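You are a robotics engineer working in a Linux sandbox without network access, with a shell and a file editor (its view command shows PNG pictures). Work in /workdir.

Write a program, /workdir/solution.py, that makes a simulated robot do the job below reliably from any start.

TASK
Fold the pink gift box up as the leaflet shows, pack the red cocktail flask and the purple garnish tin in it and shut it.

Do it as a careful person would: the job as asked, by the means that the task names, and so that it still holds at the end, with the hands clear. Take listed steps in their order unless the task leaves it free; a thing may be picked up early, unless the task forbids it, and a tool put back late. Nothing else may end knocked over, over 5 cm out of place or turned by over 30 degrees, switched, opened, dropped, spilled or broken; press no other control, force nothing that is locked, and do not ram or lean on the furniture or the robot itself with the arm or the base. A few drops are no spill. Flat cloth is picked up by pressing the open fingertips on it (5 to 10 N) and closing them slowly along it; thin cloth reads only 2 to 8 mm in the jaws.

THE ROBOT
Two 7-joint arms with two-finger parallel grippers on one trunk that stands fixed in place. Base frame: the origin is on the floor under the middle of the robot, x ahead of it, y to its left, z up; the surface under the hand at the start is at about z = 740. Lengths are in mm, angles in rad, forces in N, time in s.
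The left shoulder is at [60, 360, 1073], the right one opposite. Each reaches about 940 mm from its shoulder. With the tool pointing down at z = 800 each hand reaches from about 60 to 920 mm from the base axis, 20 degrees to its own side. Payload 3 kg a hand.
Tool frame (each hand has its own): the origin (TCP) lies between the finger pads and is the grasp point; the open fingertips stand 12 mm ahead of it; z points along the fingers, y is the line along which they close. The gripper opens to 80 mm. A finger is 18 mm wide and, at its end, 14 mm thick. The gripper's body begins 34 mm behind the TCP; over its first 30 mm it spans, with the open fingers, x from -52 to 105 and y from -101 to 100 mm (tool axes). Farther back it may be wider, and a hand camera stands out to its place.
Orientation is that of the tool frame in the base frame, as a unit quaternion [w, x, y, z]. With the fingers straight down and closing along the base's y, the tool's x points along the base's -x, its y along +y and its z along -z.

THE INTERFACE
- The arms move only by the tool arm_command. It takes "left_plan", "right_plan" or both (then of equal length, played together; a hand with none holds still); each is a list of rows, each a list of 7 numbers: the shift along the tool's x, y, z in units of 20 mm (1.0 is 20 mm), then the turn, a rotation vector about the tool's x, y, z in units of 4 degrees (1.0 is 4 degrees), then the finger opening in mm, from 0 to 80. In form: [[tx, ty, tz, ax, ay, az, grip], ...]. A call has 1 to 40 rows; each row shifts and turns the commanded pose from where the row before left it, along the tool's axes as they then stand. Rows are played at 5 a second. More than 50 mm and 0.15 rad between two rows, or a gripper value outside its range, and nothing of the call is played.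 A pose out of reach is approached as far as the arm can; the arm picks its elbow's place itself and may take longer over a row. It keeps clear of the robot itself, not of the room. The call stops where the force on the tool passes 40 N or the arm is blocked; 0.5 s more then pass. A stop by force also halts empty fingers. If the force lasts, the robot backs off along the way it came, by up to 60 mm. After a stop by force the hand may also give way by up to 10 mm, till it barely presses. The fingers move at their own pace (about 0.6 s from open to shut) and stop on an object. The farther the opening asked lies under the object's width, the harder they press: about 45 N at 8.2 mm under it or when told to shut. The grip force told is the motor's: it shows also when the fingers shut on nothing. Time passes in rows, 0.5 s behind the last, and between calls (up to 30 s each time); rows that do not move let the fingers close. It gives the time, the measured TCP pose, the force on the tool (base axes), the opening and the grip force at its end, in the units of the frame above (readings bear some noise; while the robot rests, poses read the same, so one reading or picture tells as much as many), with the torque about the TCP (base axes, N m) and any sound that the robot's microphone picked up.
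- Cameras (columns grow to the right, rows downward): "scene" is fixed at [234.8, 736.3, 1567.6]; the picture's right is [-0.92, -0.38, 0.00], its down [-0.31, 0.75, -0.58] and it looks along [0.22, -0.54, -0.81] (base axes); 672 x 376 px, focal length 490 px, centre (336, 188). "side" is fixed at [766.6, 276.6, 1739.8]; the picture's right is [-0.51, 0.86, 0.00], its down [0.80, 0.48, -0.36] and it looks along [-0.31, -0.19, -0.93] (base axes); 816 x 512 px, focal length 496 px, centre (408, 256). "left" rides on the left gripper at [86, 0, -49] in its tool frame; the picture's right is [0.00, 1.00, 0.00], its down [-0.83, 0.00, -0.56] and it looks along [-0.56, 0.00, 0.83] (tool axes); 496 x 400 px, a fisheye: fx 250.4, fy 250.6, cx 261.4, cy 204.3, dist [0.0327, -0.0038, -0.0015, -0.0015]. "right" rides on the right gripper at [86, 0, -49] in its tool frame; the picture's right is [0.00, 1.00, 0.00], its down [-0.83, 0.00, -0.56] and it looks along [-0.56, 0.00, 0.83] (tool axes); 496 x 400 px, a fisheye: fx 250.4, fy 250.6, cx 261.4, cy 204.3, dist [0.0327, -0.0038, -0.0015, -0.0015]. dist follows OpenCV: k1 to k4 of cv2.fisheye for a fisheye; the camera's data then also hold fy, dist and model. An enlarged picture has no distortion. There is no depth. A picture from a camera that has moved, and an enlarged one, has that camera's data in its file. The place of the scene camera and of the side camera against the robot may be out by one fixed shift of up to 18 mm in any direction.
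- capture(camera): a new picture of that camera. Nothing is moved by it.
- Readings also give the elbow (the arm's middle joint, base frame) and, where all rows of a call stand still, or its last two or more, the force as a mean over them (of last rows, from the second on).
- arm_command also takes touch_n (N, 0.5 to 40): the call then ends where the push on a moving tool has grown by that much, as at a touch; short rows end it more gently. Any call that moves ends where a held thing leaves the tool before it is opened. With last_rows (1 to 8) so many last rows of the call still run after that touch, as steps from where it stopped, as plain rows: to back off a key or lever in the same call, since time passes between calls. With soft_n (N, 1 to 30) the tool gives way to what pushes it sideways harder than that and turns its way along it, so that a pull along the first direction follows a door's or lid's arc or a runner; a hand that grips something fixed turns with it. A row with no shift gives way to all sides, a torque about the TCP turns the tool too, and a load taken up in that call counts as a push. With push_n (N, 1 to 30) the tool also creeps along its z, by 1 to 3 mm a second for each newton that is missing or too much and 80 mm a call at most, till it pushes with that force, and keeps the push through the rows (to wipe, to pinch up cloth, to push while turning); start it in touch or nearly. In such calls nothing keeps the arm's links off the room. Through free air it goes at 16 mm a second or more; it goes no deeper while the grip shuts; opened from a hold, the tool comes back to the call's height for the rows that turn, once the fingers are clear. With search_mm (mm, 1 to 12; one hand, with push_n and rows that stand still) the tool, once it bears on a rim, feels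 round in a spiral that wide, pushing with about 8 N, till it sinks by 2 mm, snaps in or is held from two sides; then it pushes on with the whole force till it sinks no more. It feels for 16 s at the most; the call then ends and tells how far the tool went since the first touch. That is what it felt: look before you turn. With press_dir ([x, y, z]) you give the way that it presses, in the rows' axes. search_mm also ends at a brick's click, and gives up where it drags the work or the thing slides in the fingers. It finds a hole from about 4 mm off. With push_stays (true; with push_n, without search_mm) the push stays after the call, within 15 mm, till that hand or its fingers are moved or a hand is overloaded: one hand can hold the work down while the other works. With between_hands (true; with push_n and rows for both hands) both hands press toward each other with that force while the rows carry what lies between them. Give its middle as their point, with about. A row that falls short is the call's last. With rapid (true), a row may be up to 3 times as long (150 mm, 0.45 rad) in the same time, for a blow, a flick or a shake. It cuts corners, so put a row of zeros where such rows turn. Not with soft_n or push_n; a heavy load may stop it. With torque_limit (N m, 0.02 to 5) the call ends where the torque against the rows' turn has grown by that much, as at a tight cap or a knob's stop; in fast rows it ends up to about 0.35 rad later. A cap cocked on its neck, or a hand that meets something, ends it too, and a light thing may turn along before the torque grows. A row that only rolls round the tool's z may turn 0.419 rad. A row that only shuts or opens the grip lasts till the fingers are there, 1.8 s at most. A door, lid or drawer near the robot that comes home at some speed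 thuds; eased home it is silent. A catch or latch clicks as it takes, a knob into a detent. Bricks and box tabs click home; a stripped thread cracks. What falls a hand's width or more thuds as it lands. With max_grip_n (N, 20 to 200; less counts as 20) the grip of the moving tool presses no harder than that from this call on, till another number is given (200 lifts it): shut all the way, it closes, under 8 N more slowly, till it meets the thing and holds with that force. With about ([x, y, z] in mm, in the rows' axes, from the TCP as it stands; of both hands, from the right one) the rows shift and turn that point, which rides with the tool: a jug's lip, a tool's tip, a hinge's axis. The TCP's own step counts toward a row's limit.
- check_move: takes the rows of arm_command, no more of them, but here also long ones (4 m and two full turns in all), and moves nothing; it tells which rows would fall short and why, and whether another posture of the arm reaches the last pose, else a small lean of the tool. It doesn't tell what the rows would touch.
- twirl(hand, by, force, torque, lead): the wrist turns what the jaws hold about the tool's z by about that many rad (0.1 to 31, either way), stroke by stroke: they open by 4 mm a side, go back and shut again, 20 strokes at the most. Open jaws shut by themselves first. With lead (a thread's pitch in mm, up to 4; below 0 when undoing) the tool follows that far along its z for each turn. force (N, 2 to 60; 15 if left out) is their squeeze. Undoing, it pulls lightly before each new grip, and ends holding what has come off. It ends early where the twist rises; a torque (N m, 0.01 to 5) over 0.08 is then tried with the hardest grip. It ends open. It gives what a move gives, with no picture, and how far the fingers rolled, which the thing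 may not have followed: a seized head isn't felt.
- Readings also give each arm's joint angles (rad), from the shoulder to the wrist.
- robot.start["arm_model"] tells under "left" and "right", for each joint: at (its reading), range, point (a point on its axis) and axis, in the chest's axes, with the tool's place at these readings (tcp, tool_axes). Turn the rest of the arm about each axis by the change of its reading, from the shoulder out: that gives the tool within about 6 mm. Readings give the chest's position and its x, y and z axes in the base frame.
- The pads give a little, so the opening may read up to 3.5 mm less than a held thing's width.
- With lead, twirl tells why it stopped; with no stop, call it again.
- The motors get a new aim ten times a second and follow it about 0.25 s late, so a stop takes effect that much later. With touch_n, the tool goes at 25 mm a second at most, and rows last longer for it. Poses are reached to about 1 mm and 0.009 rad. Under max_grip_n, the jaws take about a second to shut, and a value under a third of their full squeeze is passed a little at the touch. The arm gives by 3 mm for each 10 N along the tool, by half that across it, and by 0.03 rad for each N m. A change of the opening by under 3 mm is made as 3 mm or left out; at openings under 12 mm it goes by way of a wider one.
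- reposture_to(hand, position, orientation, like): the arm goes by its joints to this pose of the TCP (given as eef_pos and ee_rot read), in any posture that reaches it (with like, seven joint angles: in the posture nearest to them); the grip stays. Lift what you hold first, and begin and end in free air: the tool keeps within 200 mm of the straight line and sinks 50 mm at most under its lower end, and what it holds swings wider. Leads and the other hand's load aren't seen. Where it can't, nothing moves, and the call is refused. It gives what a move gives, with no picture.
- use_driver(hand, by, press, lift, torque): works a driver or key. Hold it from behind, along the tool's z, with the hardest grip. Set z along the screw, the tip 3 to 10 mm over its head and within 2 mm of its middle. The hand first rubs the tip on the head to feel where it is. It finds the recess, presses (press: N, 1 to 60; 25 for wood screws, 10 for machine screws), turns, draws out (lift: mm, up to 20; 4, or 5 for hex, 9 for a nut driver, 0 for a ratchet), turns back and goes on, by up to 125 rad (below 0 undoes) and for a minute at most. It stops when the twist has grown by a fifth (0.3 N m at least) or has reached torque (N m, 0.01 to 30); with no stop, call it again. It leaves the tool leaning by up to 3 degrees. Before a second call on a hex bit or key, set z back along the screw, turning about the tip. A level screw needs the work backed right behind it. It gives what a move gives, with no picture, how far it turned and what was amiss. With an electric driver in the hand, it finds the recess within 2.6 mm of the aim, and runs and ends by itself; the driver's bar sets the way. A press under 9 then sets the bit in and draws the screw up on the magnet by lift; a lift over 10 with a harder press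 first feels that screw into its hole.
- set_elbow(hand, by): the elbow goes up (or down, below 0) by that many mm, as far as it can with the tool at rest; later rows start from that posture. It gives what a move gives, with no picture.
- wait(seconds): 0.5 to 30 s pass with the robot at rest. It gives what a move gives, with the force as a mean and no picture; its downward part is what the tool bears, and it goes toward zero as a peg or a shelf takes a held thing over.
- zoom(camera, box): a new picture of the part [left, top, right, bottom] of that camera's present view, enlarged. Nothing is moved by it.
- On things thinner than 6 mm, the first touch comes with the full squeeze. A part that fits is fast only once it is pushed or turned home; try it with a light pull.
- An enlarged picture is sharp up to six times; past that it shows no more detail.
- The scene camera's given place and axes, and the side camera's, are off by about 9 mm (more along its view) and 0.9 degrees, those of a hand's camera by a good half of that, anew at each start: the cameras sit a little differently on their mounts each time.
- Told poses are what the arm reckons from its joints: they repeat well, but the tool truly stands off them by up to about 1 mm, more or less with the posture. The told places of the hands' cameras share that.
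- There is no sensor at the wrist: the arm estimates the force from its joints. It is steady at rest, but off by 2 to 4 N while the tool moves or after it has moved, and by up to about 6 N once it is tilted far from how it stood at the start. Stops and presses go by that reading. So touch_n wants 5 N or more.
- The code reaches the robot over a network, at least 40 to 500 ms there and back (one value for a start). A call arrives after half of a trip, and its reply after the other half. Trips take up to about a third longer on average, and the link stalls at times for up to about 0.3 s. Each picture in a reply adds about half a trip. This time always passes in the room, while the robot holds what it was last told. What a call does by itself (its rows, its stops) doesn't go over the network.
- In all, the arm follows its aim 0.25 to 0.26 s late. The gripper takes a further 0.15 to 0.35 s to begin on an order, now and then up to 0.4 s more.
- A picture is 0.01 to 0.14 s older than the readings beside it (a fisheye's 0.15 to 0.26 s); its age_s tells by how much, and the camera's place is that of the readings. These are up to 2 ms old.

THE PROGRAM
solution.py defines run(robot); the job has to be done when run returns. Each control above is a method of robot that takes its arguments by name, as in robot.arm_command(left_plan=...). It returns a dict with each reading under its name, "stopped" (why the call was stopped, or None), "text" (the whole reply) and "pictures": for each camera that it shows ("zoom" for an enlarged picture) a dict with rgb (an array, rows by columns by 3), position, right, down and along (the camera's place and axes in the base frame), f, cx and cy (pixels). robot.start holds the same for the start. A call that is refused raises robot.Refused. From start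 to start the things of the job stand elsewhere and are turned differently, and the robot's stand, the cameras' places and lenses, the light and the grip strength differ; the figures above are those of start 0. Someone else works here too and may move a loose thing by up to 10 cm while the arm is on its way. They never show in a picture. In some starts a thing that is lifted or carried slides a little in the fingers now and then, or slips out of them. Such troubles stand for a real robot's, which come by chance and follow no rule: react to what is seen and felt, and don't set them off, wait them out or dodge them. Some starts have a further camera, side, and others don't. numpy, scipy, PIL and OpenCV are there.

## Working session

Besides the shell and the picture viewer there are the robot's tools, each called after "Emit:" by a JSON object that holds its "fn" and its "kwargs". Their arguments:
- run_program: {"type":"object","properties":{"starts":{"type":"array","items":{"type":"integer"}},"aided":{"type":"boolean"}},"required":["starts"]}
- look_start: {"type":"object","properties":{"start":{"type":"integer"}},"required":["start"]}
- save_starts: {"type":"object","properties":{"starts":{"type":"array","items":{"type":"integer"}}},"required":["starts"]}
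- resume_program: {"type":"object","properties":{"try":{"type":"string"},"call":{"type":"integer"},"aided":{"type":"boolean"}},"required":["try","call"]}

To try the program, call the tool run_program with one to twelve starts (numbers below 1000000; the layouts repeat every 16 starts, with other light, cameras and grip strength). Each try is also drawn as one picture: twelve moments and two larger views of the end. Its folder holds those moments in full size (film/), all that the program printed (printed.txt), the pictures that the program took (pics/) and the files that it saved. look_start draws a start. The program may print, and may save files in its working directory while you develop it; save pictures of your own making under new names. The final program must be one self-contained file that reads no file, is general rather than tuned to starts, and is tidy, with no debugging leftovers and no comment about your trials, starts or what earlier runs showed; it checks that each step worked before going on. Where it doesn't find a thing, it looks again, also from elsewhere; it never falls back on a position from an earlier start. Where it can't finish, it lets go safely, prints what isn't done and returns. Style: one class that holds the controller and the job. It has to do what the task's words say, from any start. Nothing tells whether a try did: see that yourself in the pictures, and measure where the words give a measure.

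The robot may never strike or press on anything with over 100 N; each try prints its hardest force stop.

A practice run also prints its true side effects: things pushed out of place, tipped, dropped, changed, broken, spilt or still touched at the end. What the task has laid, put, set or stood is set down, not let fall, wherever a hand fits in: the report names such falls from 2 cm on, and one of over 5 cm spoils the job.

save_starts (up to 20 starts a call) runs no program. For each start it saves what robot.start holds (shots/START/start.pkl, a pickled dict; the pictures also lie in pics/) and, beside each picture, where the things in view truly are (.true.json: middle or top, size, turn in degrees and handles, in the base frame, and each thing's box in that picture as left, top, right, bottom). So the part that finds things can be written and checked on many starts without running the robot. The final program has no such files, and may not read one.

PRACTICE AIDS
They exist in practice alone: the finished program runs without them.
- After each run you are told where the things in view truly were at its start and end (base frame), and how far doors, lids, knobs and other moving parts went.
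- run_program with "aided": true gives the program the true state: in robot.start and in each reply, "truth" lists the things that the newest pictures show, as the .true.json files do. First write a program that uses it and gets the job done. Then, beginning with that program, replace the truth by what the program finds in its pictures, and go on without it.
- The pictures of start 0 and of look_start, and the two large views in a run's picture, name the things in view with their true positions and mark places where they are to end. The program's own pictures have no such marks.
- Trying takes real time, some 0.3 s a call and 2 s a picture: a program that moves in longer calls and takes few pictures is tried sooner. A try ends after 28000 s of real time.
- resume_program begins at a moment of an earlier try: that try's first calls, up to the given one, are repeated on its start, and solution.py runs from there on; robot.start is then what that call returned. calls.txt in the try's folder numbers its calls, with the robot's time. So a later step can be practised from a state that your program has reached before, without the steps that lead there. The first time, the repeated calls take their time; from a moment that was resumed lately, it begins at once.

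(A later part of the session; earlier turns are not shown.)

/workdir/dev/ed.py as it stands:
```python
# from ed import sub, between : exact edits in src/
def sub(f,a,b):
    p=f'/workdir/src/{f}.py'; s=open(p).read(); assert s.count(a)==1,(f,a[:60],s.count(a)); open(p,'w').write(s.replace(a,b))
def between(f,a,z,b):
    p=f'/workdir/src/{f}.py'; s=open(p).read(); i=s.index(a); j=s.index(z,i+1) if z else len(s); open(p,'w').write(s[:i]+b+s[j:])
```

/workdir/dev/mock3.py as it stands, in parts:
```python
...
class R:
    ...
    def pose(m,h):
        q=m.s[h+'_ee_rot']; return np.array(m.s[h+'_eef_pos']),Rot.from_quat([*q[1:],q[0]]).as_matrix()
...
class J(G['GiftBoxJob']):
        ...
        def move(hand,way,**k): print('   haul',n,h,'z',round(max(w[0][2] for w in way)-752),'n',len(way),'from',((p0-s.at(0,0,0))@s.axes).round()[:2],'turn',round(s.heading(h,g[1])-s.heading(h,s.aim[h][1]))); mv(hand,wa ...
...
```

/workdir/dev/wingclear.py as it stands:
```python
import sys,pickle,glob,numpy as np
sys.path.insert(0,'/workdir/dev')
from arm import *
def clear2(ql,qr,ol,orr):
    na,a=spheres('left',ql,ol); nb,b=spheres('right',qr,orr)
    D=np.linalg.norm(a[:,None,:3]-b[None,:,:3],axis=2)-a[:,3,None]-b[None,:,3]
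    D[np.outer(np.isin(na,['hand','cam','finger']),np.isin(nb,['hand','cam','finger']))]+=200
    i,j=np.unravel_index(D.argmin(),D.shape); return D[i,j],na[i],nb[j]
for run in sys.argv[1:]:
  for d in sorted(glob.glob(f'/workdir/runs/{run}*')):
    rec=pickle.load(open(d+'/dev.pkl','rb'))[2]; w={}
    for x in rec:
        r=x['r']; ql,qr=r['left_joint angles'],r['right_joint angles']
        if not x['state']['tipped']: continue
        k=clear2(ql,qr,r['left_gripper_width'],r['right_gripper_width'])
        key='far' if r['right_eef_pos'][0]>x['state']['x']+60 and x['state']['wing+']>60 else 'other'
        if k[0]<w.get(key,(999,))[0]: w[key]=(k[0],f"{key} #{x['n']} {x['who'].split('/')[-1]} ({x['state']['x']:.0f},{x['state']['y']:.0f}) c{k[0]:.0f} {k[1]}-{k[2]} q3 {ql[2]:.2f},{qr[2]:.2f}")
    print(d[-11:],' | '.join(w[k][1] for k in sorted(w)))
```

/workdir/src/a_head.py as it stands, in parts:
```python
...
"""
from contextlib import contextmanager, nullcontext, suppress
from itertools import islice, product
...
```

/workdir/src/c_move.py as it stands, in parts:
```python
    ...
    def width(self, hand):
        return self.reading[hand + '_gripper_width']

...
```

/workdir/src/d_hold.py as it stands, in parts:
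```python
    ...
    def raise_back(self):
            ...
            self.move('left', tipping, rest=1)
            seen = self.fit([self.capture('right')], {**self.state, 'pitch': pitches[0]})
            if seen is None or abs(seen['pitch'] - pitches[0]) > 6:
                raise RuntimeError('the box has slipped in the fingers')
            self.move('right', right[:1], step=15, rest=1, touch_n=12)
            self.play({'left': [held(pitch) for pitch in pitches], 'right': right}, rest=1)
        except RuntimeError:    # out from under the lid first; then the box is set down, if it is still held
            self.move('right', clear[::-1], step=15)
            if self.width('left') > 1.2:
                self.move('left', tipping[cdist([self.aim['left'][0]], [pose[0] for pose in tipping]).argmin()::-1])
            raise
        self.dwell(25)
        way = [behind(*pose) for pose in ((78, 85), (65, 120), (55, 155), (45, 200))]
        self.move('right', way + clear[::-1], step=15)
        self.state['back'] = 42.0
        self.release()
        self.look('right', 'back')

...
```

```bash
cd /workdir && cat dev/devlog.py | head -90; cat dev/relook.py | head -50
```

```text
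# ---------------------------------------------------------------- development wrapper
import pickle, base64, traceback, time
np.set_printoptions(precision=1, suppress=True, linewidth=220)
def print(*a):
    with open('log.txt','a') as f: f.write(' '.join(str(x) for x in a)+'\n')
TN={'front':'front wall','rim':'wall top','inner':'inner wall','back':'back wall','lid':'lid','flap':'lid flap'}
for _s,_w in ((1,'right'),(-1,'left')):
    TN.update({part('side',_s):f'{_w} side',part('wing',_s):f'{_w} lid wing',part('front ear',_s):f'{_w} front ear',part('back ear',_s):f'{_w} back ear'})
PIV={'pink gift box':((0,0),[]),'left side':((0,-76.5),[]),'right side':((0,76.5),[]),'front wall':((81.5,0),[]),'back wall':((-81.5,0),[]),
 'lid':((-134.5,0),['back wall']),'lid flap':((-287.5,0),['back wall','lid']),'wall top':((134.5,0),['front wall']),'inner wall':((141.3,0),['front wall','wall top'])}
SNAP=None; FROM=0; UPTO=99; TRACE=False
KEEP=('elbows','home','aim','opening','holder','pinching','clicks','cast','state','edge','table_end','station','things')
def short(n): return ''.join(w[0] for w in n.rstrip('+-').split())+(n[-1] if n[-1] in '+-' else n[1])
class Dev(GiftBoxJob):
    def __init__(s,robot):
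        s.n=0; s.T={}; s.fresh=set(); s.looks=[]; s.snaps={}; s.pics={}; s.stage=0; s.rec=[]
        super().__init__(robot)
        if SNAP:
            d=pickle.loads(base64.b64decode(SNAP)); s.n=d.pop('n'); s.__dict__.update(d); s.state.setdefault('tipped',0.0); s.state.setdefault('pitch',0.0)
    def call(s,control,**k):
        s.n+=1; r=super().call(control,**k); t=r.get('truth')
        if t:
            if isinstance(t,dict): t=t['things']
            t={x['name'].replace('pink gift box ',''):x for x in t}; s.T.update(t); s.fresh=set(t)
        if control=='check_move':
            s.why=[v for q,v in r.items() if 'short' in q]
            if s.why: print('     check',str(s.why)[:170])
        elif control!='capture':
            s.rec.append(dict(n=s.n,control=control,who='/'.join(f.name for f in traceback.extract_stack() if f.name not in ('call','play','move','<lambda>','step','fold_step','run','_f','<module>'))[-60:],hands=[h for h in HANDS if h+'_plan' in k or k.get('hand')==h],r={q:v for q,v in r.items() if q not in ('pictures','truth','text')},aim=dict(s.aim),state=dict(s.state),truth=s.true_state(),ttext=s.true_text(),things={q:s.T[q] for q in s.fresh if 'flask' in q or 'tin' in q}))
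            for l in r['text'].split('\n'):
                if not l.startswith(('clock','left_','right_','chest','left joints','right joints','stops so far','hardest')): print(f'  NOTE #{s.n} {traceback.extract_stack()[-4].name}/{traceback.extract_stack()[-5].name}:',l[:200])
            if TRACE and s.station is not None:
                B=s.axes.T; print(f'      #{s.n}',*[f"{h[0]}{B@(s.pose(h)[0]-s.at(0,0,0))} F{B@s.force(h)} g{s.width(h):.1f}" for h in HANDS if h+'_plan' in k],s.true_text())
        return r
    def capture(s,hand):
        v=super().capture(hand); v['n']=s.n; return v
    def true_state(s):
        if 'pink gift box' not in s.T: return None
        A=[];Q=[]; b=s.T['pink gift box']
        for n,(p,par) in PIV.items():
            if n in s.fresh and all(q in s.fresh and abs(s.T[q]['now'])<3 for q in par): A.append(p); Q.append(s.T[n].get('pivot',s.T[n]['centre'])[:2])
        if len(A)<3: c,yaw=b['centre'][:2],b['yaw']-90
        else:
            A,Q=np.array(A,float),np.array(Q,float); a,q=A-A.mean(0),Q-Q.mean(0)
            yaw=np.degrees(np.arctan2((a[:,0]*q[:,1]-a[:,1]*q[:,0]).sum(),(a*q).sum())); c=Q.mean(0)-rot(UP,yaw)[:2,:2]@A.mean(0)
        return {'x':c[0],'y':c[1],'yaw':yaw%360,**{n:s.T[t]['now'] for n,t in TN.items() if t in s.fresh}}
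    def true_text(s):
        t=s.true_state()
        return '' if not t else f"T({t['x']:.0f},{t['y']:.0f},{t['yaw']:.0f}) "+' '.join(f'{short(n)}{t[n]:.0f}' for n in TN if abs(t.get(n,0))>3)
    def refine(s,*a,**k):
        r=super().refine(*a,**k); s.q=r[2:]; return r
    def fit(s,views,state,panels=()):
        r=super().fit(views,state,panels); t=s.true_state(); st=traceback.extract_stack()
        who=[f.name for f in st if f.name not in ('fit','observe','look','approach')][-1]
        s.looks.append(dict(n=[(v['n'],v['hand']) for v in views],prior=dict(state),panels=panels,result=r and dict(r),truth=t,cast=dict(s.cast),who=who))
        o=f"[{s.reading['clock']:.0f}] #{s.n} {who} {views[0]['hand'][0]} n{s.q[0]} {s.q[1]:.2f}"
        if r is None: o+=' FAILED '+s.true_text()
        else:
            o+=f" ({r['x']:.0f},{r['y']:.0f},{r['yaw']:.0f})"
            if t: o+=f" e{np.array([r['x']-t['x'],r['y']-t['y'],(r['yaw']-t['yaw']+180)%360-180])}"
            if r['pitch']: o+=f" PITCH{r['pitch']:.1f}"
            o+=' '+' '.join(f"{short(n)}{r[n]:.0f}"+(f"/{t[n]:.0f}" if t and n in t else '') for n in TN if n in panels or (t and n in t and abs(t[n]-r[n])>6))
        print(o); return r
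    def find_thing(s,views,name):
        r=super().find_thing(views,name); t=s.T.get({'flask':'red cocktail flask','tin':'purple garnish tin'}[name])
        print(f"[{s.reading['clock']:.0f}] #{s.n} {name}",r and (r[0]+(9.5*unit(r[1]) if name=='flask' else 0),round(r[1])),t and (t['centre'],t['yaw']+90,t['tilt'])); return r
    def step(s,what,action,done=None,panels=(),tries=4):
        if done is None or not done():
            s.snaps[s.n]=(s.stage,what,pickle.dumps({'n':s.n,**{k:getattr(s,k) for k in KEEP}})); print(f'== #{s.n} {what}'); s.save()
        return super().step(what,action,done,panels,tries)
    def choose_station(s):
        super().choose_station(); t=s.true_state(); r=s.state
        print('edge',s.edge,s.table_end,'station',s.station,'pose',np.array([r[k] for k in POSE]),t and np.array([r[k]-t[k] for k in POSE]),'mount',np.array([r[k] for k in MOUNT]))
    def save(s): pickle.dump((s.looks,s.snaps,s.rec),open('dev.pkl','wb'))
for _i,_n in enumerate(('prepare','fold_sides','fold_ears','fold_front','fold_back','pack_things','shut_box')):
    def _f(s,_i=_i,_n=_n):
        if FROM<=_i<=UPTO: s.stage=_i; getattr(GiftBoxJob,_n)(s)
    setattr(Dev,_n,_f)
def run(robot):
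    d=Dev(robot)
    try: d.run()
    except Exception: print(traceback.format_exc())
    print('END',d.reading['clock'],d.true_text()); d.save()
# relook.py RUN n... : refit the looks with these call numbers offline; overlay in /tmp/look.png.  load(run) gives (look, pictures) pairs
import sys,pickle,glob,json,os,numpy as np,cv2
from PIL import Image
np.set_printoptions(precision=1,suppress=True,linewidth=200)
G={}; exec(open('/workdir/solution.py').read().split('# ---------------------------------------------------------------- development')[0],G)
class R: start=pickle.load(open('/workdir/shots/0/start.pkl','rb'))
def load(run):
    d=glob.glob(f'/workdir/runs/{run}*')[0]; looks,snaps,rec=pickle.load(open(d+'/dev.pkl','rb'))
    P=[(f,json.load(open(f))) for f in sorted(glob.glob(d+'/pics/*.json')) if 'true' not in f and not os.path.basename(f).startswith('000')]
    for l in looks:
        pics=[]
        for n,h in l['n']:
            last=[r for r in rec if r['n']<n]
            if not last: break
            r=last[-1]['r']; from scipy.spatial.transform import Rotation as Rot
            q=r[h+'_ee_rot']; c=np.array(r[h+'_eef_pos'])+Rot.from_quat([*q[1:],q[0]]).as_matrix()@[86,0,-49]
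            C=[(np.linalg.norm(c-j['position']),f,j) for f,j in P if f.endswith(h+'.json')]
            l['reading']=r; pics.append((n,h,[x for x in C if x[0]<14]))
        l['cands']=pics
    # file numbers rise with the call numbers: take the candidate whose offset is nearest the previous one
    off=None; out=[]
    for l in looks:
        pics=[]
        for n,h,C in l['cands']:
            if not C: continue
            num=lambda x:int(os.path.basename(x[1]).split('_')[0])
            x=min(C,key=lambda x:abs(num(x)-n-(off or 0))); off=num(x)-n
            pics.append((h,{**{k:np.array(v) if isinstance(v,list) else v for k,v in x[2].items()},'file':x[1][:-4]+'png'}))
        if len(pics)==len(l['n']): out.append((l,pics))
    return out
def views(s,l,pics):
    s.cast=dict(l['cast']); l['prior'].setdefault('pitch',0.0); l['prior'].setdefault('tipped',0.0); s.state=dict(l['prior']); s.reading=l['reading']
    return [s.make_view(h,{**p,'rgb':np.array(Image.open(p['file']).convert('RGB'))}) for h,p in pics]
def draw(s,v,states):
    im=cv2.resize(np.ascontiguousarray(v['rgb'][...,::-1]),None,fx=1.3,fy=1.3)
    for st,c in zip(states,((0,255,0),(255,255,0),(0,0,255))):
        if st:
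            px=s.project(v,s.outline(st),st); seen=s.visible_edges(v,st)[0]
            for p in px[seen]: cv2.circle(im,tuple(np.rint(p*1.3).astype(int).tolist()),1,c,-1)
    return im
if __name__=='__main__':
    s=G['GiftBoxJob'](R); ims=[]
    for l,pics in load(sys.argv[1]):
        if str(l['n'][-1][0]) in sys.argv[2:]:
            V=views(s,l,pics); r=s.fit(V,l['prior'],l['panels']); t=l['truth']
            f=lambda st:st and ' '.join(f'{k}={st[k]:.1f}' for k in [*G['POSE'],*l['panels']] if k in st)
            print(l['n'],l['who'],os.path.basename(pics[0][1]['file']),'prior',f(l['prior']),'| was',f(l['result']),'| now',f(r),'| true',f(t))
            ims+=[draw(s,v,[l['prior'],r]) for v in V]
    cv2.imwrite('/tmp/look.png',np.hstack(ims[:3]))
```

```bash
cd /workdir && ls runs/073_start92/pics | grep png | tr '\n' ' '; grep -n capture runs/073_start92/calls.txt | awk '{print $1}' | tr '\n' ' '
```

```text
000_left.png 000_right.png 000_scene.png 000_side.png 008_left.png 009_right.png 012_left.png 013_right.png 015_left.png 016_right.png 019_left.png 020_right.png 022_left.png 023_right.png 037_right.png 048_left.png 064_left.png 073_right.png 085_right.png 090_left.png 094_right.png 100_left.png 114_left.png 116_left.png 122_right.png 133_left.png 137_right.png 143_left.png 144_left.png 154_left.png 166_right.png 167_left.png 171_right.png 177_left.png 186_left.png 197_left.png 208_right.png 211_left.png 216_right.png 227_right.png 237_right.png 244_left.png 247_right.png 253_left.png 267_left.png 309_left.png 319_right.png 320_right.png 323_right.png 326_left.png 331_right.png 337_right.png 363_left.png 364_right.png 379_right.png 390_right.png 391_right.png 396_left.png 402_right.png 407_right.png 418_right.png 421_right.png 422_right.png 426_left.png 431_right.png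 438_right.png 442_right.png 445_left.png 450_right.png 465_right.png 466_right.png 470_left.png 476_right.png 500_right.png 501_right.png 505_left.png 510_right.png 523_right.png 528_right.png 529_right.png 532_left.png 537_right.png 547_right.png 550_left.png 565_left.png 570_right.png 573_right.png 580_left.png 587_right.png 589_left.png 593_right.png 596_right.png 617_left.png 618_right.png 619_right.png 623_left.png 628_right.png 631_right.png 637_left.png 644_right.png 654_right.png 658_left.png 663_right.png 664_right.png 675_left.png 691_right.png 7:7 8:8 10:10 11:11 13:13 14:14 16:16 17:17 19:19 20:20 31:31 39:39 51:51 58:58 68:68 72:72 76:76 81:81 92:92 94:94 99:99 108:108 112:112 117:117 118:118 126:126 137:137 138:138 142:142 147:147 155:155 164:164 174:174 177:177 182:182 191:191 200:200 207:207 210:210 215:215 228:228 267:267 276:276 277:277 280:280 283:283 288:288 293:293 318:318 319:319 333:333 344:344 345:345 350:350 355:355 360:360 370:370 373:373 374:374 378:378 383:383 389:389 393:393 396:396 401:401 415:415 416:416 420:420 425:425 448:448 449:449 453:453 458:458 470:470 475:475 476:476 479:479 484:484 493:493 496:496 511:511 516:516 519:519 525:525 532:532 534:534 538:538 541:541 561:561 562:562 563:563 567:567 572:572 575:575 581:581 588:588 598:598 601:601 606:606 607:607 618:618 633:633 
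```

View /workdir/runs/073_start92/pics/337_right.png

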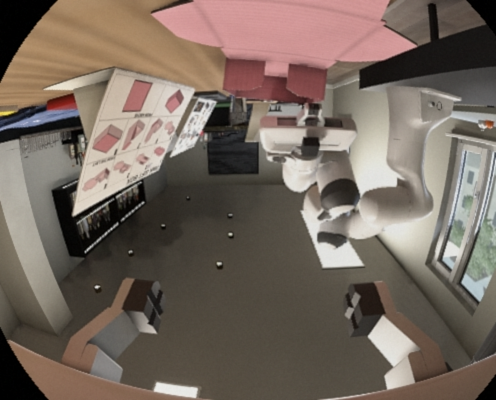

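View /workdir/runs/073_start92/pics/407_right.png

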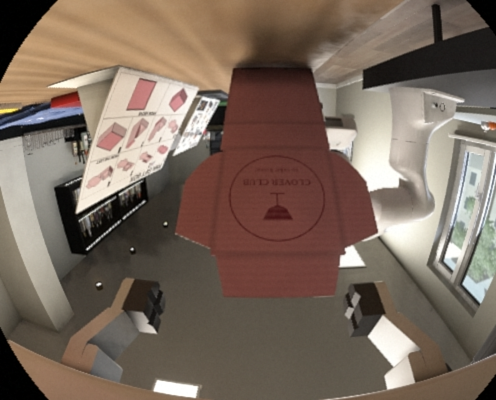

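```bash
cd /workdir && grep -n "def play" -A48 src/c_move.py; grep -n "def move" -A14 src/c_move.py; grep -n "def release" -A32 src/c_move.py
```

```text
48:    def play(self, ways, step=40.0, turn=0.14, rest=0, gradual=False, **options):
49-        """Move hands along their ways together, then rest for some rows; raises if they are stopped."""
50-        plans = {}
51-        for hand, way in ways.items():
52-            plans[hand], self.opening[hand] = self.rows(hand, way, step, turn, gradual)
53-            self.aim[hand] = way[-1][:2] if way else self.aim[hand]
54-        length = max(map(len, plans.values())) + rest
55-        for hand, plan in plans.items():
56-            plan += [[0.0] * 6 + [float(self.opening[hand])]] * (length - len(plan))
57-        for first in range(0, length, 40):
58-            try:
59-                reply = self.call('arm_command', **options,
60-                                  **{hand + '_plan': plan[first:first + 40] for hand, plan in plans.items()})
61-                if reply['stopped']:    # both hands start anew from where they are
62-                    self.aim = {hand: self.pose(hand) for hand in HANDS}
63-                if reply['stopped'] or 'out of reach' in reply['text']:
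64-                    raise RuntimeError(reply['stopped'] or 'a pose is out of reach')
65-            except RuntimeError:
66-                self.aim.update({hand: self.pose(hand) for hand in ways})
67-                raise
68-
69-    def move(self, hand, way, **options):
70-        self.play({hand: way}, **options)
71-
72-    def grip(self, hand, opening):
73-        """Open or shut the fingers; gives how far apart they end."""
74-        self.opening[hand] = opening
75-        self.move(hand, [], rest=2)
76-        return self.width(hand)
77-
78-    def dwell(self, seconds):
79-        self.call('wait', seconds=seconds)
80-
81-    def feasible(self, *legs):
82-        """Whether the arms can follow these (hand, way) legs, one hand after the other."""
83-        for step, turn in ((50, 0.15), (100, 0.3), (250, 0.7), (1000, 1.5)):
84-            parts = [self.rows(hand, way, step, turn)[0] for hand, way in legs]
85-            if sum(map(len, parts)) <= 40:
86-                break
87-        plans = {hand + '_plan': [row if other == hand else [0.0] * 6 + [float(self.opening[hand])]
88-                                  for (other, _), rows in zip(legs, parts) for row in rows]
89-                 for hand, _ in legs}
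90-        return not any('short' in key for key in self.call('check_move', **plans))
91-
92-    @staticmethod
93-    def heading(hand, axes):
94-        """Where a hand's camera points round the vertical, counted within the range of its wrist."""
95-        low = -55 if hand == 'left' else 55
96-        return (np.degrees(np.arctan2(axes[1, 0] + axes[0, 1], axes[0, 0] - axes[1, 1])) - low) % 360 + low
69:    def move(self, hand, way, **options):
70-        self.play({hand: way}, **options)
71-
72-    def grip(self, hand, opening):
73-        """Open or shut the fingers; gives how far apart they end."""
74-        self.opening[hand] = opening
75-        self.move(hand, [], rest=2)
76-        return self.width(hand)
77-
78-    def dwell(self, seconds):
79-        self.call('wait', seconds=seconds)
80-
81-    def feasible(self, *legs):
82-        """Whether the arms can follow these (hand, way) legs, one hand after the other."""
83-        for step, turn in ((50, 0.15), (100, 0.3), (250, 0.7), (1000, 1.5)):
181:    def release(self):
182-        """The holding hand lets the card go."""
183-        hand, self.holder = self.holder, None
184-        if hand and self.pinching:
185-            self.let_go(hand)
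186-            if self.state['inner'] < 80:    # only the locked front keeps the wall from springing back
187-                self.state[self.side(1)] = min(self.state[self.side(1)], 76.0)
188-        elif hand:
189-            self.rise(hand, 90)
190-
191-    def park(self, *hands):
192-        """Take hands up to their places of rest."""
193-        for hand in hands or sorted(HANDS, key=lambda name: -self.aim[name][0][2]):
194-            if np.linalg.norm(self.aim[hand][0] - PARK[hand]) > 20:
195-                self.travel(hand, (PARK[hand], DOWN))
196-                self.home.setdefault(hand, np.array(self.reading[hand + '_joint angles']))
197-
198-    # ------------------------------------------------------------ poses at the box
199-
200-    @property
201-    def facing(self):
202-        """1 while the front of the box points to the robot's left, else -1."""
203-        return 1 if unit(self.state['yaw'])[1] >= 0 else -1
204-
205-    @property
206-    def axes(self):
207-        """The box's axes, turned so that u points to the robot's left and v toward it."""
208-        return rot(UP, self.state['yaw'] + 90 * (1 - self.facing))
209-
210-    def at(self, u, v, z):
211-        return np.array([self.state['x'], self.state['y'], TABLE]) + self.axes @ np.array([u, v, z], float)
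212-
213-    def side(self, sv):
```

```bash
cd /workdir && python3 dev/wingclear.py 073 2>&1 | tail -20; for s in 32 44 84 87 91 92 93 95; do echo "== $s"; grep -v "^\[" runs/073_start$s/log.txt | grep -v "^==\|check" | cut -c1-170 | head -14; done
```

```text
073_start32 far #410 travel (437,149) c31 motor-motor q3 0.36,1.26 | other #444 dwell (438,148) c29 cam-l7 q3 0.33,0.11
073_start44 far #396 travel (444,146) c40 motor-motor q3 0.38,1.26 | other #429 fold (444,146) c27 motor-l6 q3 0.32,0.11
073_start84 far #351 prise (592,156) c29 motor-motor q3 0.41,1.15 | other #324 prise (593,156) c25 motor-l6 q3 0.30,0.19
073_start87 far #417 prise (605,155) c30 motor-motor q3 0.39,1.15 | other #389 prise (605,155) c26 motor-l6 q3 0.28,0.18
073_start91 far #373 travel (500,168) c28 motor-motor q3 0.55,1.25 | other #413 dwell (502,168) c30 cam-l7 q3 0.36,0.26
073_start92 far #431 travel (448,148) c36 motor-motor q3 0.38,1.26 | other #464 fold (449,146) c30 cam-l7 q3 0.34,0.11
073_start93 far #414 travel (442,143) c43 motor-motor q3 0.39,1.26 | other #448 dwell (444,142) c29 cam-l7 q3 0.34,0.09
073_start95 far #405 prise (599,154) c29 motor-motor q3 0.40,1.13 | other #377 prise (600,154) c27 motor-l6 q3 0.29,0.18
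== 32
edge 360.0 -275.0 station [451.  150.3] pose [457.6 306.9  94.3] [-0.6  1.  -0. ] mount [ -5.5   3.5 -11.   -0.5  -0.8   0.3   1.3   2.2  -3.2   0.    0.5  -0.3]
  NOTE #274 insist/squeeze: stopped in row 4 (left hand): the held thing left the tool; the commanded pose is now the measured one
  NOTE #276 insist/squeeze: stopped in row 3 (left hand): the held thing left the tool; the commanded pose is now the measured one
  NOTE #291 insist/squeeze: heard: click, click
The box is folded, packed and shut.
END 1073.3 T(451,164,90) fr90 ri89 in90 ba88 li91 fl89 fe+90 be+90 fe-90 be-90
== 44
edge 360.0 -425.0 station [451.  150.3] pose [539.6  20.3 109.3] [-0.7  0.1 -0. ] mount [-2.3 -6.7  2.6  0.3  0.3  0.5 -5.  -1.8 -0.1  0.1  0.3 -0.1]
  NOTE #266 insist/squeeze: stopped in row 6 (left hand): the held thing left the tool; the commanded pose is now the measured one
  NOTE #268 insist/squeeze: stopped in row 4 (left hand): the held thing left the tool; the commanded pose is now the measured one
  NOTE #281 insist/squeeze: heard: click, click
  NOTE #281 insist/squeeze: stopped in row 5 (left hand): the held thing left the tool; the commanded pose is now the measured one
The box is folded, packed and shut.
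END 1032.0 T(450,168,90) fr90 ri90 in90 ba88 fl87 fe+90 be+90 fe-90
== 84
edge 510.0 -425.0 station [601. 161.] pose [668.4  89.1 110.4] [-2.2  0.4 -0.1] mount [ 3.5  1.8  4.   0.3  0.7 -0.   1.6 -3.8  2.8 -0.4  0.  -0.5]
  NOTE #231 insist/squeeze: stopped in row 3 (left hand): the held thing left the tool; the commanded pose is now the measured one
  NOTE #243 insist/squeeze: stopped in row 5 (left hand): the held thing left the tool; the commanded pose is now the measured one
  NOTE #244 insist/squeeze: heard: click, click
The box is folded, packed and shut.
END 1067.4 T(596,175,91) fr90 ri89 in90 ba88 fl88 fe+90 be+90 fe-90
== 87
edge 510.0 -230.0 station [601. 161.] pose [639.4 234.   71.4] [ 1.3  0.4 -0. ] mount [-5.3  4.8 -5.6  0.5  0.1  0.1  3.4 -2.4  0.7 -0.1 -0.1  0.2]
  NOTE #295 insist/squeeze: stopped in row 5 (left hand): the held thing left the tool; the commanded pose is now the measured one
  NOTE #309 insist/squeeze: heard: click, click
The box is folded, packed and shut.
END 983.7 T(605,175,91) fr90 ri89 in91 ba88 li92 fl88 s+90 w+93 fe+90 be+90 fe-90 be-90
== 91
edge 410.0 -425.0 station [501.  165.3] pose [551.7 108.2 103.2] [ 1.5 -0.  -0.1] mount [ 3.  -0.3 -0.6  0.1  0.5  0.6  3.4 -2.5  1.4  0.4 -0.1  0.2]
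  NOTE #248 insist/squeeze: stopped in row 3 (left hand): the held thing left the tool; the commanded pose is now the measured one
  NOTE #259 insist/squeeze: stopped in row 8 (left hand): the held thing left the tool; the commanded pose is now the measured one
  NOTE #261 insist/squeeze: stopped in row 3 (left hand): the held thing left the tool; the commanded pose is now the measured one
  NOTE #264 insist/squeeze: heard: click, click
The box is folded, packed and shut.
END 1014.2 T(500,181,91) fr90 ri89 in90 ba88 fl88 fe+90 be+90 fe-90
== 92
edge 360.0 -425.0 station [451.  150.3] pose [540.3  22.  109.3] [-0.   1.9 -0. ] mount [ 0.2  0.8 -2.2  0.1  0.2  0.2  4.2 -1.9  2.  -0.7 -0.4 -0.3]
  NOTE #237 insist/squeeze: stopped in row 3 (left hand): the held thing left the tool; the commanded pose is now the measured one
  NOTE #250 insist/squeeze: stopped in row 4 (left hand): the held thing left the tool; the commanded pose is now the measured one
  NOTE #253 insist/squeeze: heard: click, click
  NOTE #295 raise_back/step: stopped in row 15 (left hand): the force on the tool passed its limit at 49 N (the readings are from after the stop); the commanded pose is n
raise the back wall: stopped in row 15 (left hand): the force on the tool passed its limit at 49 N (the readings are from after the stop); the commanded pose is now the m
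  NOTE #544 pick/pack: stopped in row 2 (right hand): the held thing left the tool; the commanded pose is now the measured one
pack the tin: stopped in row 2 (right hand): the held thing left the tool; the commanded pose is now the measured one
The box is folded, packed and shut.
END 1180.6 T(451,169,90) fr90 ri90 in89 ba88 fl88 fe+90 be+90 fe-90
== 93
edge 360.0 -330.0 station [451.  150.3] pose [520.5 225.   63.3] [-0.7 -0.6 -0.2] mount [-0.5 -0.3 -9.1 -0.2  0.  -0.2 -0.9 -4.6 -5.5  0.1 -0.  -0. ]
  NOTE #290 insist/squeeze: stopped in row 6 (left hand): the held thing left the tool; the commanded pose is now the measured one
  NOTE #292 insist/squeeze: stopped in row 4 (left hand): the held thing left the tool; the commanded pose is now the measured one
  NOTE #307 insist/squeeze: heard: click, click
The box is folded, packed and shut.
END 1003.6 T(442,161,90) fr90 ri91 in88 ba88 fl88 fe+90 be+90 fe-90 be-89
== 95
edge 510.0 -430.0 station [601. 161.] pose [686.7 154.4 281.5] [ 0.3 -1.9 -0.1] mount [-4.4 -3.3 -2.2 -0.1 -0.4 -0.4 -3.   2.6  0.5  0.1  0.3  0.1]
  NOTE #286 insist/squeeze: stopped in row 3 (left hand): the held thing left the tool; the commanded pose is now the measured one
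  NOTE #299 insist/squeeze: heard: click, click
The box is folded, packed and shut.
END 1039.4 T(606,166,89) fr90 ri90 in89 ba88 fl87 fe+90 be+90 fe-90
```

```bash
cd /workdir && grep -n "contextlib" src/*.py && python3 - <<'E'
import sys; sys.path.insert(0,'dev')
from ed import *
sub('d_hold',"""            if self.width('left') > 1.2:
                self.move('left', tipping[cdist([self.aim['left'][0]], [pose[0] for pose in tipping]).argmin()::-1])
            raise
""","""            reached = cdist([self.aim['left'][0]], [pose[0] for pose in tipping]).argmin()
            if self.width('left') > 1.2:
                with suppress(RuntimeError):
                    self.move('left', tipping[reached::-1], touch_n=8)
            raise
""")
E
sed -i 's/^from contextlib import contextmanager, nullcontext$/from contextlib import contextmanager, nullcontext, suppress/' src/a_head.py; grep -n "contextlib" src/*.py; cat src/build.sh; cat dev/mall.sh
```

```text
src/a_head.py:6:from contextlib import contextmanager, nullcontext, suppress
src/a_head.py:6:from contextlib import contextmanager, nullcontext, suppress
#!/bin/bash
# build.sh [dev files...]
cd /workdir; cat src/a_head.py src/a2_init.py src/b_see.py src/b2_things.py src/c_move.py src/d_hold.py src/e_job.py "$@" > solution.py
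python3 -m pyflakes solution.py 2>/dev/null; python3 -c "compile(open('solution.py').read(),'s','exec')" && wc -l solution.py
#!/bin/bash
cd /workdir; python3 dev/mock3.py 0 1 2 3 4 5 6 7 > /tmp/m1.txt 2>&1 &  python3 dev/mock3.py 8 9 10 11 12 13 14 15 > /tmp/m2.txt 2>&1; wait; cat /tmp/m1.txt /tmp/m2.txt | grep -v 'hand-hand.*short 0\|^The box is folded\|r7$'
```

```bash
cd /workdir && sed -i 's/tipping\[reached::-1\], touch_n=8)/tipping[reached::-1], touch_n=10)/' src/d_hold.py && src/build.sh && awk 'length>120' solution.py | wc -l && grep -n -i "print(" solution.py && grep -n -i -E "trial|run [0-9]|start [0-9]|debug|todo|earlier run" solution.py; cp solution.py keep/solution_074.py; rm -rf keep/src_074; cp -r src keep/src_074
```

```text
1760 solution.py
0
1369:    def footprint(name, middle, heading):
1382:        others = [self.footprint(other, *found) for other, found in self.things.items() if other != name]
1415:        local = (self.footprint(name, middle, heading) - self.at(0, 0, 0)[:2]) @ self.axes[:2, :2]
1424:        points, card = self.footprint(name, middle, heading), self.at_station({})
1520:        own, corner = self.footprint(name, middle, heading), np.array([self.edge, self.table_end])
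1527:            points = self.footprint(name, spot, heading + turn)
1569:            flask = self.footprint('flask', *self.things['flask'])
1673:                print(f'The {hand} hand does not come free: {trouble}')
1684:                print(f'{what}: not done yet')
1686:                print(f'{what}: {trouble}')
1750:            print('The box is folded, packed and shut.')
1752:            print(f'Stopped: {trouble}. Not done: {", ".join(what for what, _ in stages)}.')
1756:            print(f'The hands stay where they are: {trouble}')
369:            def misfit(trial):
371:                    np.einsum('ni,ni->n', self.project(view, self.outline(trial, lift)[index], trial) - found, normal)
393:                trials = [{**state, name: state[name] + sign * step / (4 if name == 'yaw' else 1)}
395:                scores = [self.agreement(views, trial) for trial in trials]
398:                best, state = max(scores), trials[int(np.argmax(scores))]
404:            trials = [dict(zip(group, angles)) for angles in product(np.arange(0.0, 112, step), repeat=len(group))]
405:            return max(({**state, **trial} for trial in trials), key=merit)
407:        def merit(trial):
409:            gain = np.array([trial[name] - expected[name] for name in names])
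410:            return self.agreement(views, trial, True) - 0.5 * np.abs(gain).sum() - 6 * np.maximum(gain - 12, 0).sum()
435:        trials = [self.slide(views, {**state, 'x': x, 'y': y, 'yaw': yaw}) for _, yaw, x, y in (first, opposite)]
436:        return max(trials, key=lambda trial: self.agreement(views, trial))
```

```bash
cd /workdir && grep -n -w -E "guess|guesses" src/*.py; sed -i -E 's/\btrials\b/guesses/g; s/\btrial\b/guess/g' src/b_see.py && src/build.sh && awk 'length>120' solution.py | wc -l; grep -n -i trial solution.py; grep -n -w -E "guess|guesses" solution.py; cp solution.py keep/solution_074.py; rm -rf keep/src_074; cp -r src keep/src_074
```

```text
src/c_move.py:315:        guesses = [self.state]
src/c_move.py:317:            guesses.append({**self.state, 'tipped': not self.state['tipped']})
src/c_move.py:319:            fits = [self.fit(views, guess, panels) or self.fit(views, self.search_table(views, guess), panels)
src/c_move.py:320:                    for guess in guesses]
1760 solution.py
0
369:            def misfit(guess):
371:                    np.einsum('ni,ni->n', self.project(view, self.outline(guess, lift)[index], guess) - found, normal)
393:                guesses = [{**state, name: state[name] + sign * step / (4 if name == 'yaw' else 1)}
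395:                scores = [self.agreement(views, guess) for guess in guesses]
398:                best, state = max(scores), guesses[int(np.argmax(scores))]
404:            guesses = [dict(zip(group, angles)) for angles in product(np.arange(0.0, 112, step), repeat=len(group))]
405:            return max(({**state, **guess} for guess in guesses), key=merit)
407:        def merit(guess):
409:            gain = np.array([guess[name] - expected[name] for name in names])
410:            return self.agreement(views, guess, True) - 0.5 * np.abs(gain).sum() - 6 * np.maximum(gain - 12, 0).sum()
435:        guesses = [self.slide(views, {**state, 'x': x, 'y': y, 'yaw': yaw}) for _, yaw, x, y in (first, opposite)]
436:        return max(guesses, key=lambda guess: self.agreement(views, guess))
799:        guesses = [self.state]
801:            guesses.append({**self.state, 'tipped': not self.state['tipped']})
803:            fits = [self.fit(views, guess, panels) or self.fit(views, self.search_table(views, guess), panels)
804:                    for guess in guesses]
```

Emit:
{"fn": "run_program", "kwargs": {"starts": [96,97,98,99,100,101,102,103,104,105,106,107], "aided": false}}

```text
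start 96: the program ran to its end; ended at 989 s after 616 calls; force stops 0; side effects: none; picture: runs/074_start96/film.png
truly, at the start (base frame, mm): pink gift box middle [458.0, 306.0, 741.0], turned -176.0 degrees; red cocktail flask middle [666.0, -131.0, 749.0], turned -35.0 degrees; pink gift box inside top [458.0, 304.0, 743.0], turned -176.0 degrees; purple garnish tin middle [408.0, -93.0, 748.0], turned 162.0 degrees; pink gift box front wall middle [450.0, 414.0, 741.0], turned to -0.0 degrees (shut 90.0, open 0.0); pink gift box left front ear middle [553.0, 421.0, 741.0], turned to -0.0 degrees (shut 90.0, open 0.0); pink gift box left side middle [561.0, 314.0, 741.0], turned to -0.0 degrees (shut 90.0, open 0.0); pink gift box wall top middle [448.0, 444.0, 741.0], turned to -0.0 degrees (shut 90.0, open 0.0); pink gift box inner wall middle [446.0, 473.0, 741.0], turned to -0.0 degrees (shut 90.0, open 0.0); pink gift box right front ear middle [348.0, 406.0, 741.0], turned to -0.0 degrees (shut 90.0, open 0.0); pink gift box lid flap middle [481.0, -3.0, 741.0], turned to 0.0 degrees (shut 90.0, open 0.0); pink gift box right side middle [355.0, 298.0, 741.0], turned to -0.0 degrees (shut 90.0, open 0.0); leaflet middle [780.0, 342.0, 873.0], turned -88.0 degrees; pink gift box back wall middle [466.0, 198.0, 741.0], turned to -0.0 degrees (shut 90.0, open 0.0); pink gift box left back ear middle [569.0, 207.0, 741.0], turned to 0.0 degrees (shut 90.0, open 0.0); pink gift box left lid wing middle [567.0, 99.0, 741.0], turned to 0.0 degrees (shut 90.0, open 0.0)
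truly, at the end (base frame, mm): pink gift box middle [444.0, 168.0, 741.0], turned 180.0 degrees; red cocktail flask middle [441.0, 189.0, 752.0], turned -90.0 degrees; pink gift box inside top [444.0, 166.0, 743.0], turned 180.0 degrees; purple garnish tin middle [443.0, 127.0, 751.0], turned 71.0 degrees; pink gift box wall top middle [444.0, 246.0, 794.0], turned to 90.9 degrees (shut 90.0, open 0.0); pink gift box front wall middle [444.0, 250.0, 768.0], turned to 89.5 degrees (shut 90.0, open 0.0); pink gift box lid flap middle [444.0, 238.0, 775.0], turned to 88.2 degrees (shut 90.0, open 0.0); pink gift box back wall middle [444.0, 85.0, 768.0], turned to 87.5 degrees (shut 90.0, open 0.0); pink gift box left front ear middle [491.0, 246.0, 768.0], turned to 89.6 degrees (shut 90.0, open 0.0); pink gift box inner wall middle [444.0, 243.0, 768.0], turned to 88.3 degrees (shut 90.0, open 0.0); pink gift box right front ear middle [397.0, 246.0, 768.0], turned to 89.6 degrees (shut 90.0, open 0.0); pink gift box right back ear middle [396.0, 90.0, 768.0], turned to 89.5 degrees (shut 90.0, open 0.0); pink gift box left back ear middle [491.0, 89.0, 768.0], turned to 89.4 degrees (shut 90.0, open 0.0); blue almond dish middle [550.0, 765.0, 754.0], turned -90.0 degrees; pink gift box lid middle [444.0, 161.0, 796.0], turned to 91.4 degrees (shut 90.0, open 0.0); leaflet middle [780.0, 342.0, 873.0], turned -88.0 degrees
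truly, parts that move: pink gift box front wall turns from 90 (shut) to 0 (open) degrees: -0 at the start, -2.1 to 90.6 on the way, 89.5 at the end; pink gift box left front ear turns from 90 (shut) to 0 (open) degrees: -0 at the start, -0.4 to 140 on the way, 89.6 at the end; pink gift box left side turns from 90 (shut) to 0 (open) degrees: -0 at the start, -0 to 134.6 on the way, 89.3 at the end; pink gift box wall top turns from 90 (shut) to 0 (open) degrees: -0 at the start, -0.6 to 98 on the way, 90.9 at the end; pink gift box inner wall turns from 90 (shut) to 0 (open) degrees: -0 at the start, -0.4 to 100.8 on the way, 88.3 at the end; pink gift box right front ear turns from 90 (shut) to 0 (open) degrees: -0 at the start, -0 to 139.8 on the way, 89.6 at the end; pink gift box lid flap turns from 90 (shut) to 0 (open) degrees: 0 at the start, 0 to 113.9 on the way, 88.2 at the end; pink gift box right side turns from 90 (shut) to 0 (open) degrees: -0 at the start, -0 to 126.8 on the way, 90 at the end
make room: stopped in row 1 (right hand): the held thing left the tool; the commanded pose is now the measured one
The box is folded, packed and shut.

start 97: the program ran to its end; ended at 1068 s after 626 calls; force stops 0; side effects: none; picture: runs/074_start97/film.png
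truly, at the start (base frame, mm): pink gift box middle [545.0, 201.0, 741.0], turned -163.0 degrees; red cocktail flask middle [483.0, -146.0, 749.0], turned 141.0 degrees; pink gift box inside top [546.0, 199.0, 743.0], turned -163.0 degrees; purple garnish tin middle [730.0, -186.0, 748.0], turned -81.0 degrees; pink gift box lid flap middle [634.0, -96.0, 741.0], turned to 0.0 degrees (shut 90.0, open 0.0); pink gift box right lid wing middle [518.0, -31.0, 741.0], turned to 0.0 degrees (shut 90.0, open 0.0); pink gift box lid middle [606.0, -2.0, 741.0], turned to 0.0 degrees (shut 90.0, open 0.0); pink gift box front wall middle [515.0, 305.0, 741.0], turned to -0.0 degrees (shut 90.0, open 0.0); pink gift box wall top middle [506.0, 333.0, 741.0], turned to -0.0 degrees (shut 90.0, open 0.0); pink gift box left lid wing middle [695.0, 22.0, 741.0], turned to 0.0 degrees (shut 90.0, open 0.0); pink gift box right front ear middle [416.0, 275.0, 741.0], turned to -0.0 degrees (shut 90.0, open 0.0); pink gift box inner wall middle [498.0, 362.0, 741.0], turned to -0.0 degrees (shut 90.0, open 0.0); pink gift box right side middle [446.0, 172.0, 741.0], turned to -0.0 degrees (shut 90.0, open 0.0); pink gift box left front ear middle [614.0, 333.0, 741.0], turned to -0.0 degrees (shut 90.0, open 0.0); pink gift box right back ear middle [477.0, 68.0, 741.0], turned to 0.0 degrees (shut 90.0, open 0.0); pink gift box back wall middle [576.0, 97.0, 741.0], turned to -0.0 degrees (shut 90.0, open 0.0)
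truly, at the end (base frame, mm): pink gift box middle [506.0, 173.0, 741.0], turned -177.0 degrees; red cocktail flask middle [501.0, 192.0, 752.0], turned -88.0 degrees; pink gift box inside top [506.0, 171.0, 743.0], turned -177.0 degrees; purple garnish tin middle [506.0, 131.0, 751.0], turned -169.0 degrees; pink gift box wall top middle [503.0, 251.0, 794.0], turned to 90.9 degrees (shut 90.0, open 0.0); pink gift box front wall middle [503.0, 255.0, 768.0], turned to 89.5 degrees (shut 90.0, open 0.0); pink gift box lid flap middle [503.0, 243.0, 774.0], turned to 87.7 degrees (shut 90.0, open 0.0); pink gift box inner wall middle [503.0, 248.0, 768.0], turned to 88.3 degrees (shut 90.0, open 0.0); pink gift box right back ear middle [462.0, 93.0, 768.0], turned to 89.5 degrees (shut 90.0, open 0.0); pink gift box left front ear middle [550.0, 253.0, 768.0], turned to 89.6 degrees (shut 90.0, open 0.0); pink gift box back wall middle [510.0, 90.0, 768.0], turned to 87.6 degrees (shut 90.0, open 0.0); red oak chip tin middle [495.0, 770.0, 763.0], turned -90.0 degrees; pink gift box left back ear middle [557.0, 97.0, 768.0], turned to 89.4 degrees (shut 90.0, open 0.0); blue almond dish middle [600.0, 765.0, 754.0], turned -90.0 degrees; pink gift box lid middle [506.0, 166.0, 795.0], turned to 92.0 degrees (shut 90.0, open 0.0); pink gift box right lid wing middle [435.0, 166.0, 775.0], turned to 91.4 degrees (shut 90.0, open 0.0)
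truly, parts that move: pink gift box lid flap turns from 90 (shut) to 0 (open) degrees: 0 at the start, 0 to 110.8 on the way, 87.7 at the end; pink gift box right lid wing turns from 90 (shut) to 0 (open) degrees: 0 at the start, -0.1 to 154.9 on the way, 91.4 at the end; pink gift box lid turns from 90 (shut) to 0 (open) degrees: 0 at the start, -1 to 92 on the way, 92 at the end; pink gift box front wall turns from 90 (shut) to 0 (open) degrees: -0 at the start, -1.9 to 90.5 on the way, 89.5 at the end; pink gift box wall top turns from 90 (shut) to 0 (open) degrees: -0 at the start, -0.4 to 98 on the way, 90.9 at the end; pink gift box left lid wing turns from 90 (shut) to 0 (open) degrees: 0 at the start, 0 to 155 on the way, 92.5 at the end; pink gift box right front ear turns from 90 (shut) to 0 (open) degrees: -0 at the start, -0 to 140.4 on the way, 89.6 at the end; pink gift box inner wall turns from 90 (shut) to 0 (open) degrees: -0 at the start, -0.3 to 103.1 on the way, 88.3 at the end
The box is folded, packed and shut.

start 98: the program ran to its end; ended at 1143 s after 643 calls; force stops 2, the hardest at 40 N; side effects: none; picture: runs/074_start98/film.png
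truly, at the start (base frame, mm): pink gift box middle [555.0, 152.0, 741.0], turned -168.0 degrees; red cocktail flask middle [618.0, -227.0, 749.0], turned -91.0 degrees; pink gift box inside top [555.0, 150.0, 743.0], turned -168.0 degrees; purple garnish tin middle [444.0, -122.0, 748.0], turned -172.0 degrees; pink gift box front wall middle [531.0, 258.0, 741.0], turned to -0.0 degrees (shut 90.0, open 0.0); pink gift box wall top middle [525.0, 287.0, 741.0], turned to -0.0 degrees (shut 90.0, open 0.0); pink gift box right front ear middle [431.0, 235.0, 741.0], turned to -0.0 degrees (shut 90.0, open 0.0); pink gift box inner wall middle [518.0, 315.0, 741.0], turned to -0.0 degrees (shut 90.0, open 0.0); pink gift box right side middle [454.0, 129.0, 741.0], turned to -0.0 degrees (shut 90.0, open 0.0); pink gift box lid flap middle [622.0, -150.0, 741.0], turned to 0.0 degrees (shut 90.0, open 0.0); pink gift box left front ear middle [632.0, 279.0, 741.0], turned to -0.0 degrees (shut 90.0, open 0.0); pink gift box left side middle [655.0, 174.0, 741.0], turned to -0.0 degrees (shut 90.0, open 0.0); pink gift box lid middle [600.0, -54.0, 741.0], turned to 0.0 degrees (shut 90.0, open 0.0); pink gift box left lid wing middle [691.0, -38.0, 741.0], turned to 0.0 degrees (shut 90.0, open 0.0); pink gift box back wall middle [578.0, 46.0, 741.0], turned to -0.0 degrees (shut 90.0, open 0.0); pink gift box right lid wing middle [511.0, -78.0, 741.0], turned to 0.0 degrees (shut 90.0, open 0.0)
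truly, at the end (base frame, mm): pink gift box middle [498.0, 191.0, 741.0], turned -175.0 degrees; red cocktail flask middle [493.0, 212.0, 752.0], turned -86.0 degrees; purple garnish tin middle [499.0, 154.0, 751.0], turned 101.0 degrees; pink gift box wall top middle [492.0, 269.0, 795.0], turned to 89.7 degrees (shut 90.0, open 0.0); red oak chip tin middle [495.0, 720.0, 763.0], turned -90.0 degrees; pink gift box front wall middle [491.0, 272.0, 768.0], turned to 89.5 degrees (shut 90.0, open 0.0); pink gift box lid flap middle [492.0, 261.0, 776.0], turned to 88.3 degrees (shut 90.0, open 0.0); pink gift box inner wall middle [492.0, 265.0, 768.0], turned to 89.5 degrees (shut 90.0, open 0.0); pink gift box left front ear middle [539.0, 273.0, 768.0], turned to 89.6 degrees (shut 90.0, open 0.0); blue almond dish middle [600.0, 715.0, 754.0], turned -90.0 degrees; pink gift box right back ear middle [457.0, 109.0, 768.0], turned to 89.5 degrees (shut 90.0, open 0.0); pink gift box back wall middle [505.0, 108.0, 768.0], turned to 87.6 degrees (shut 90.0, open 0.0); pink gift box lid middle [499.0, 184.0, 796.0], turned to 91.3 degrees (shut 90.0, open 0.0); pink gift box left back ear middle [552.0, 116.0, 768.0], turned to 89.4 degrees (shut 90.0, open 0.0); pink gift box right lid wing middle [427.0, 182.0, 776.0], turned to 90.7 degrees (shut 90.0, open 0.0); pink gift box right side middle [422.0, 185.0, 768.0], turned to 90.2 degrees (shut 90.0, open 0.0)
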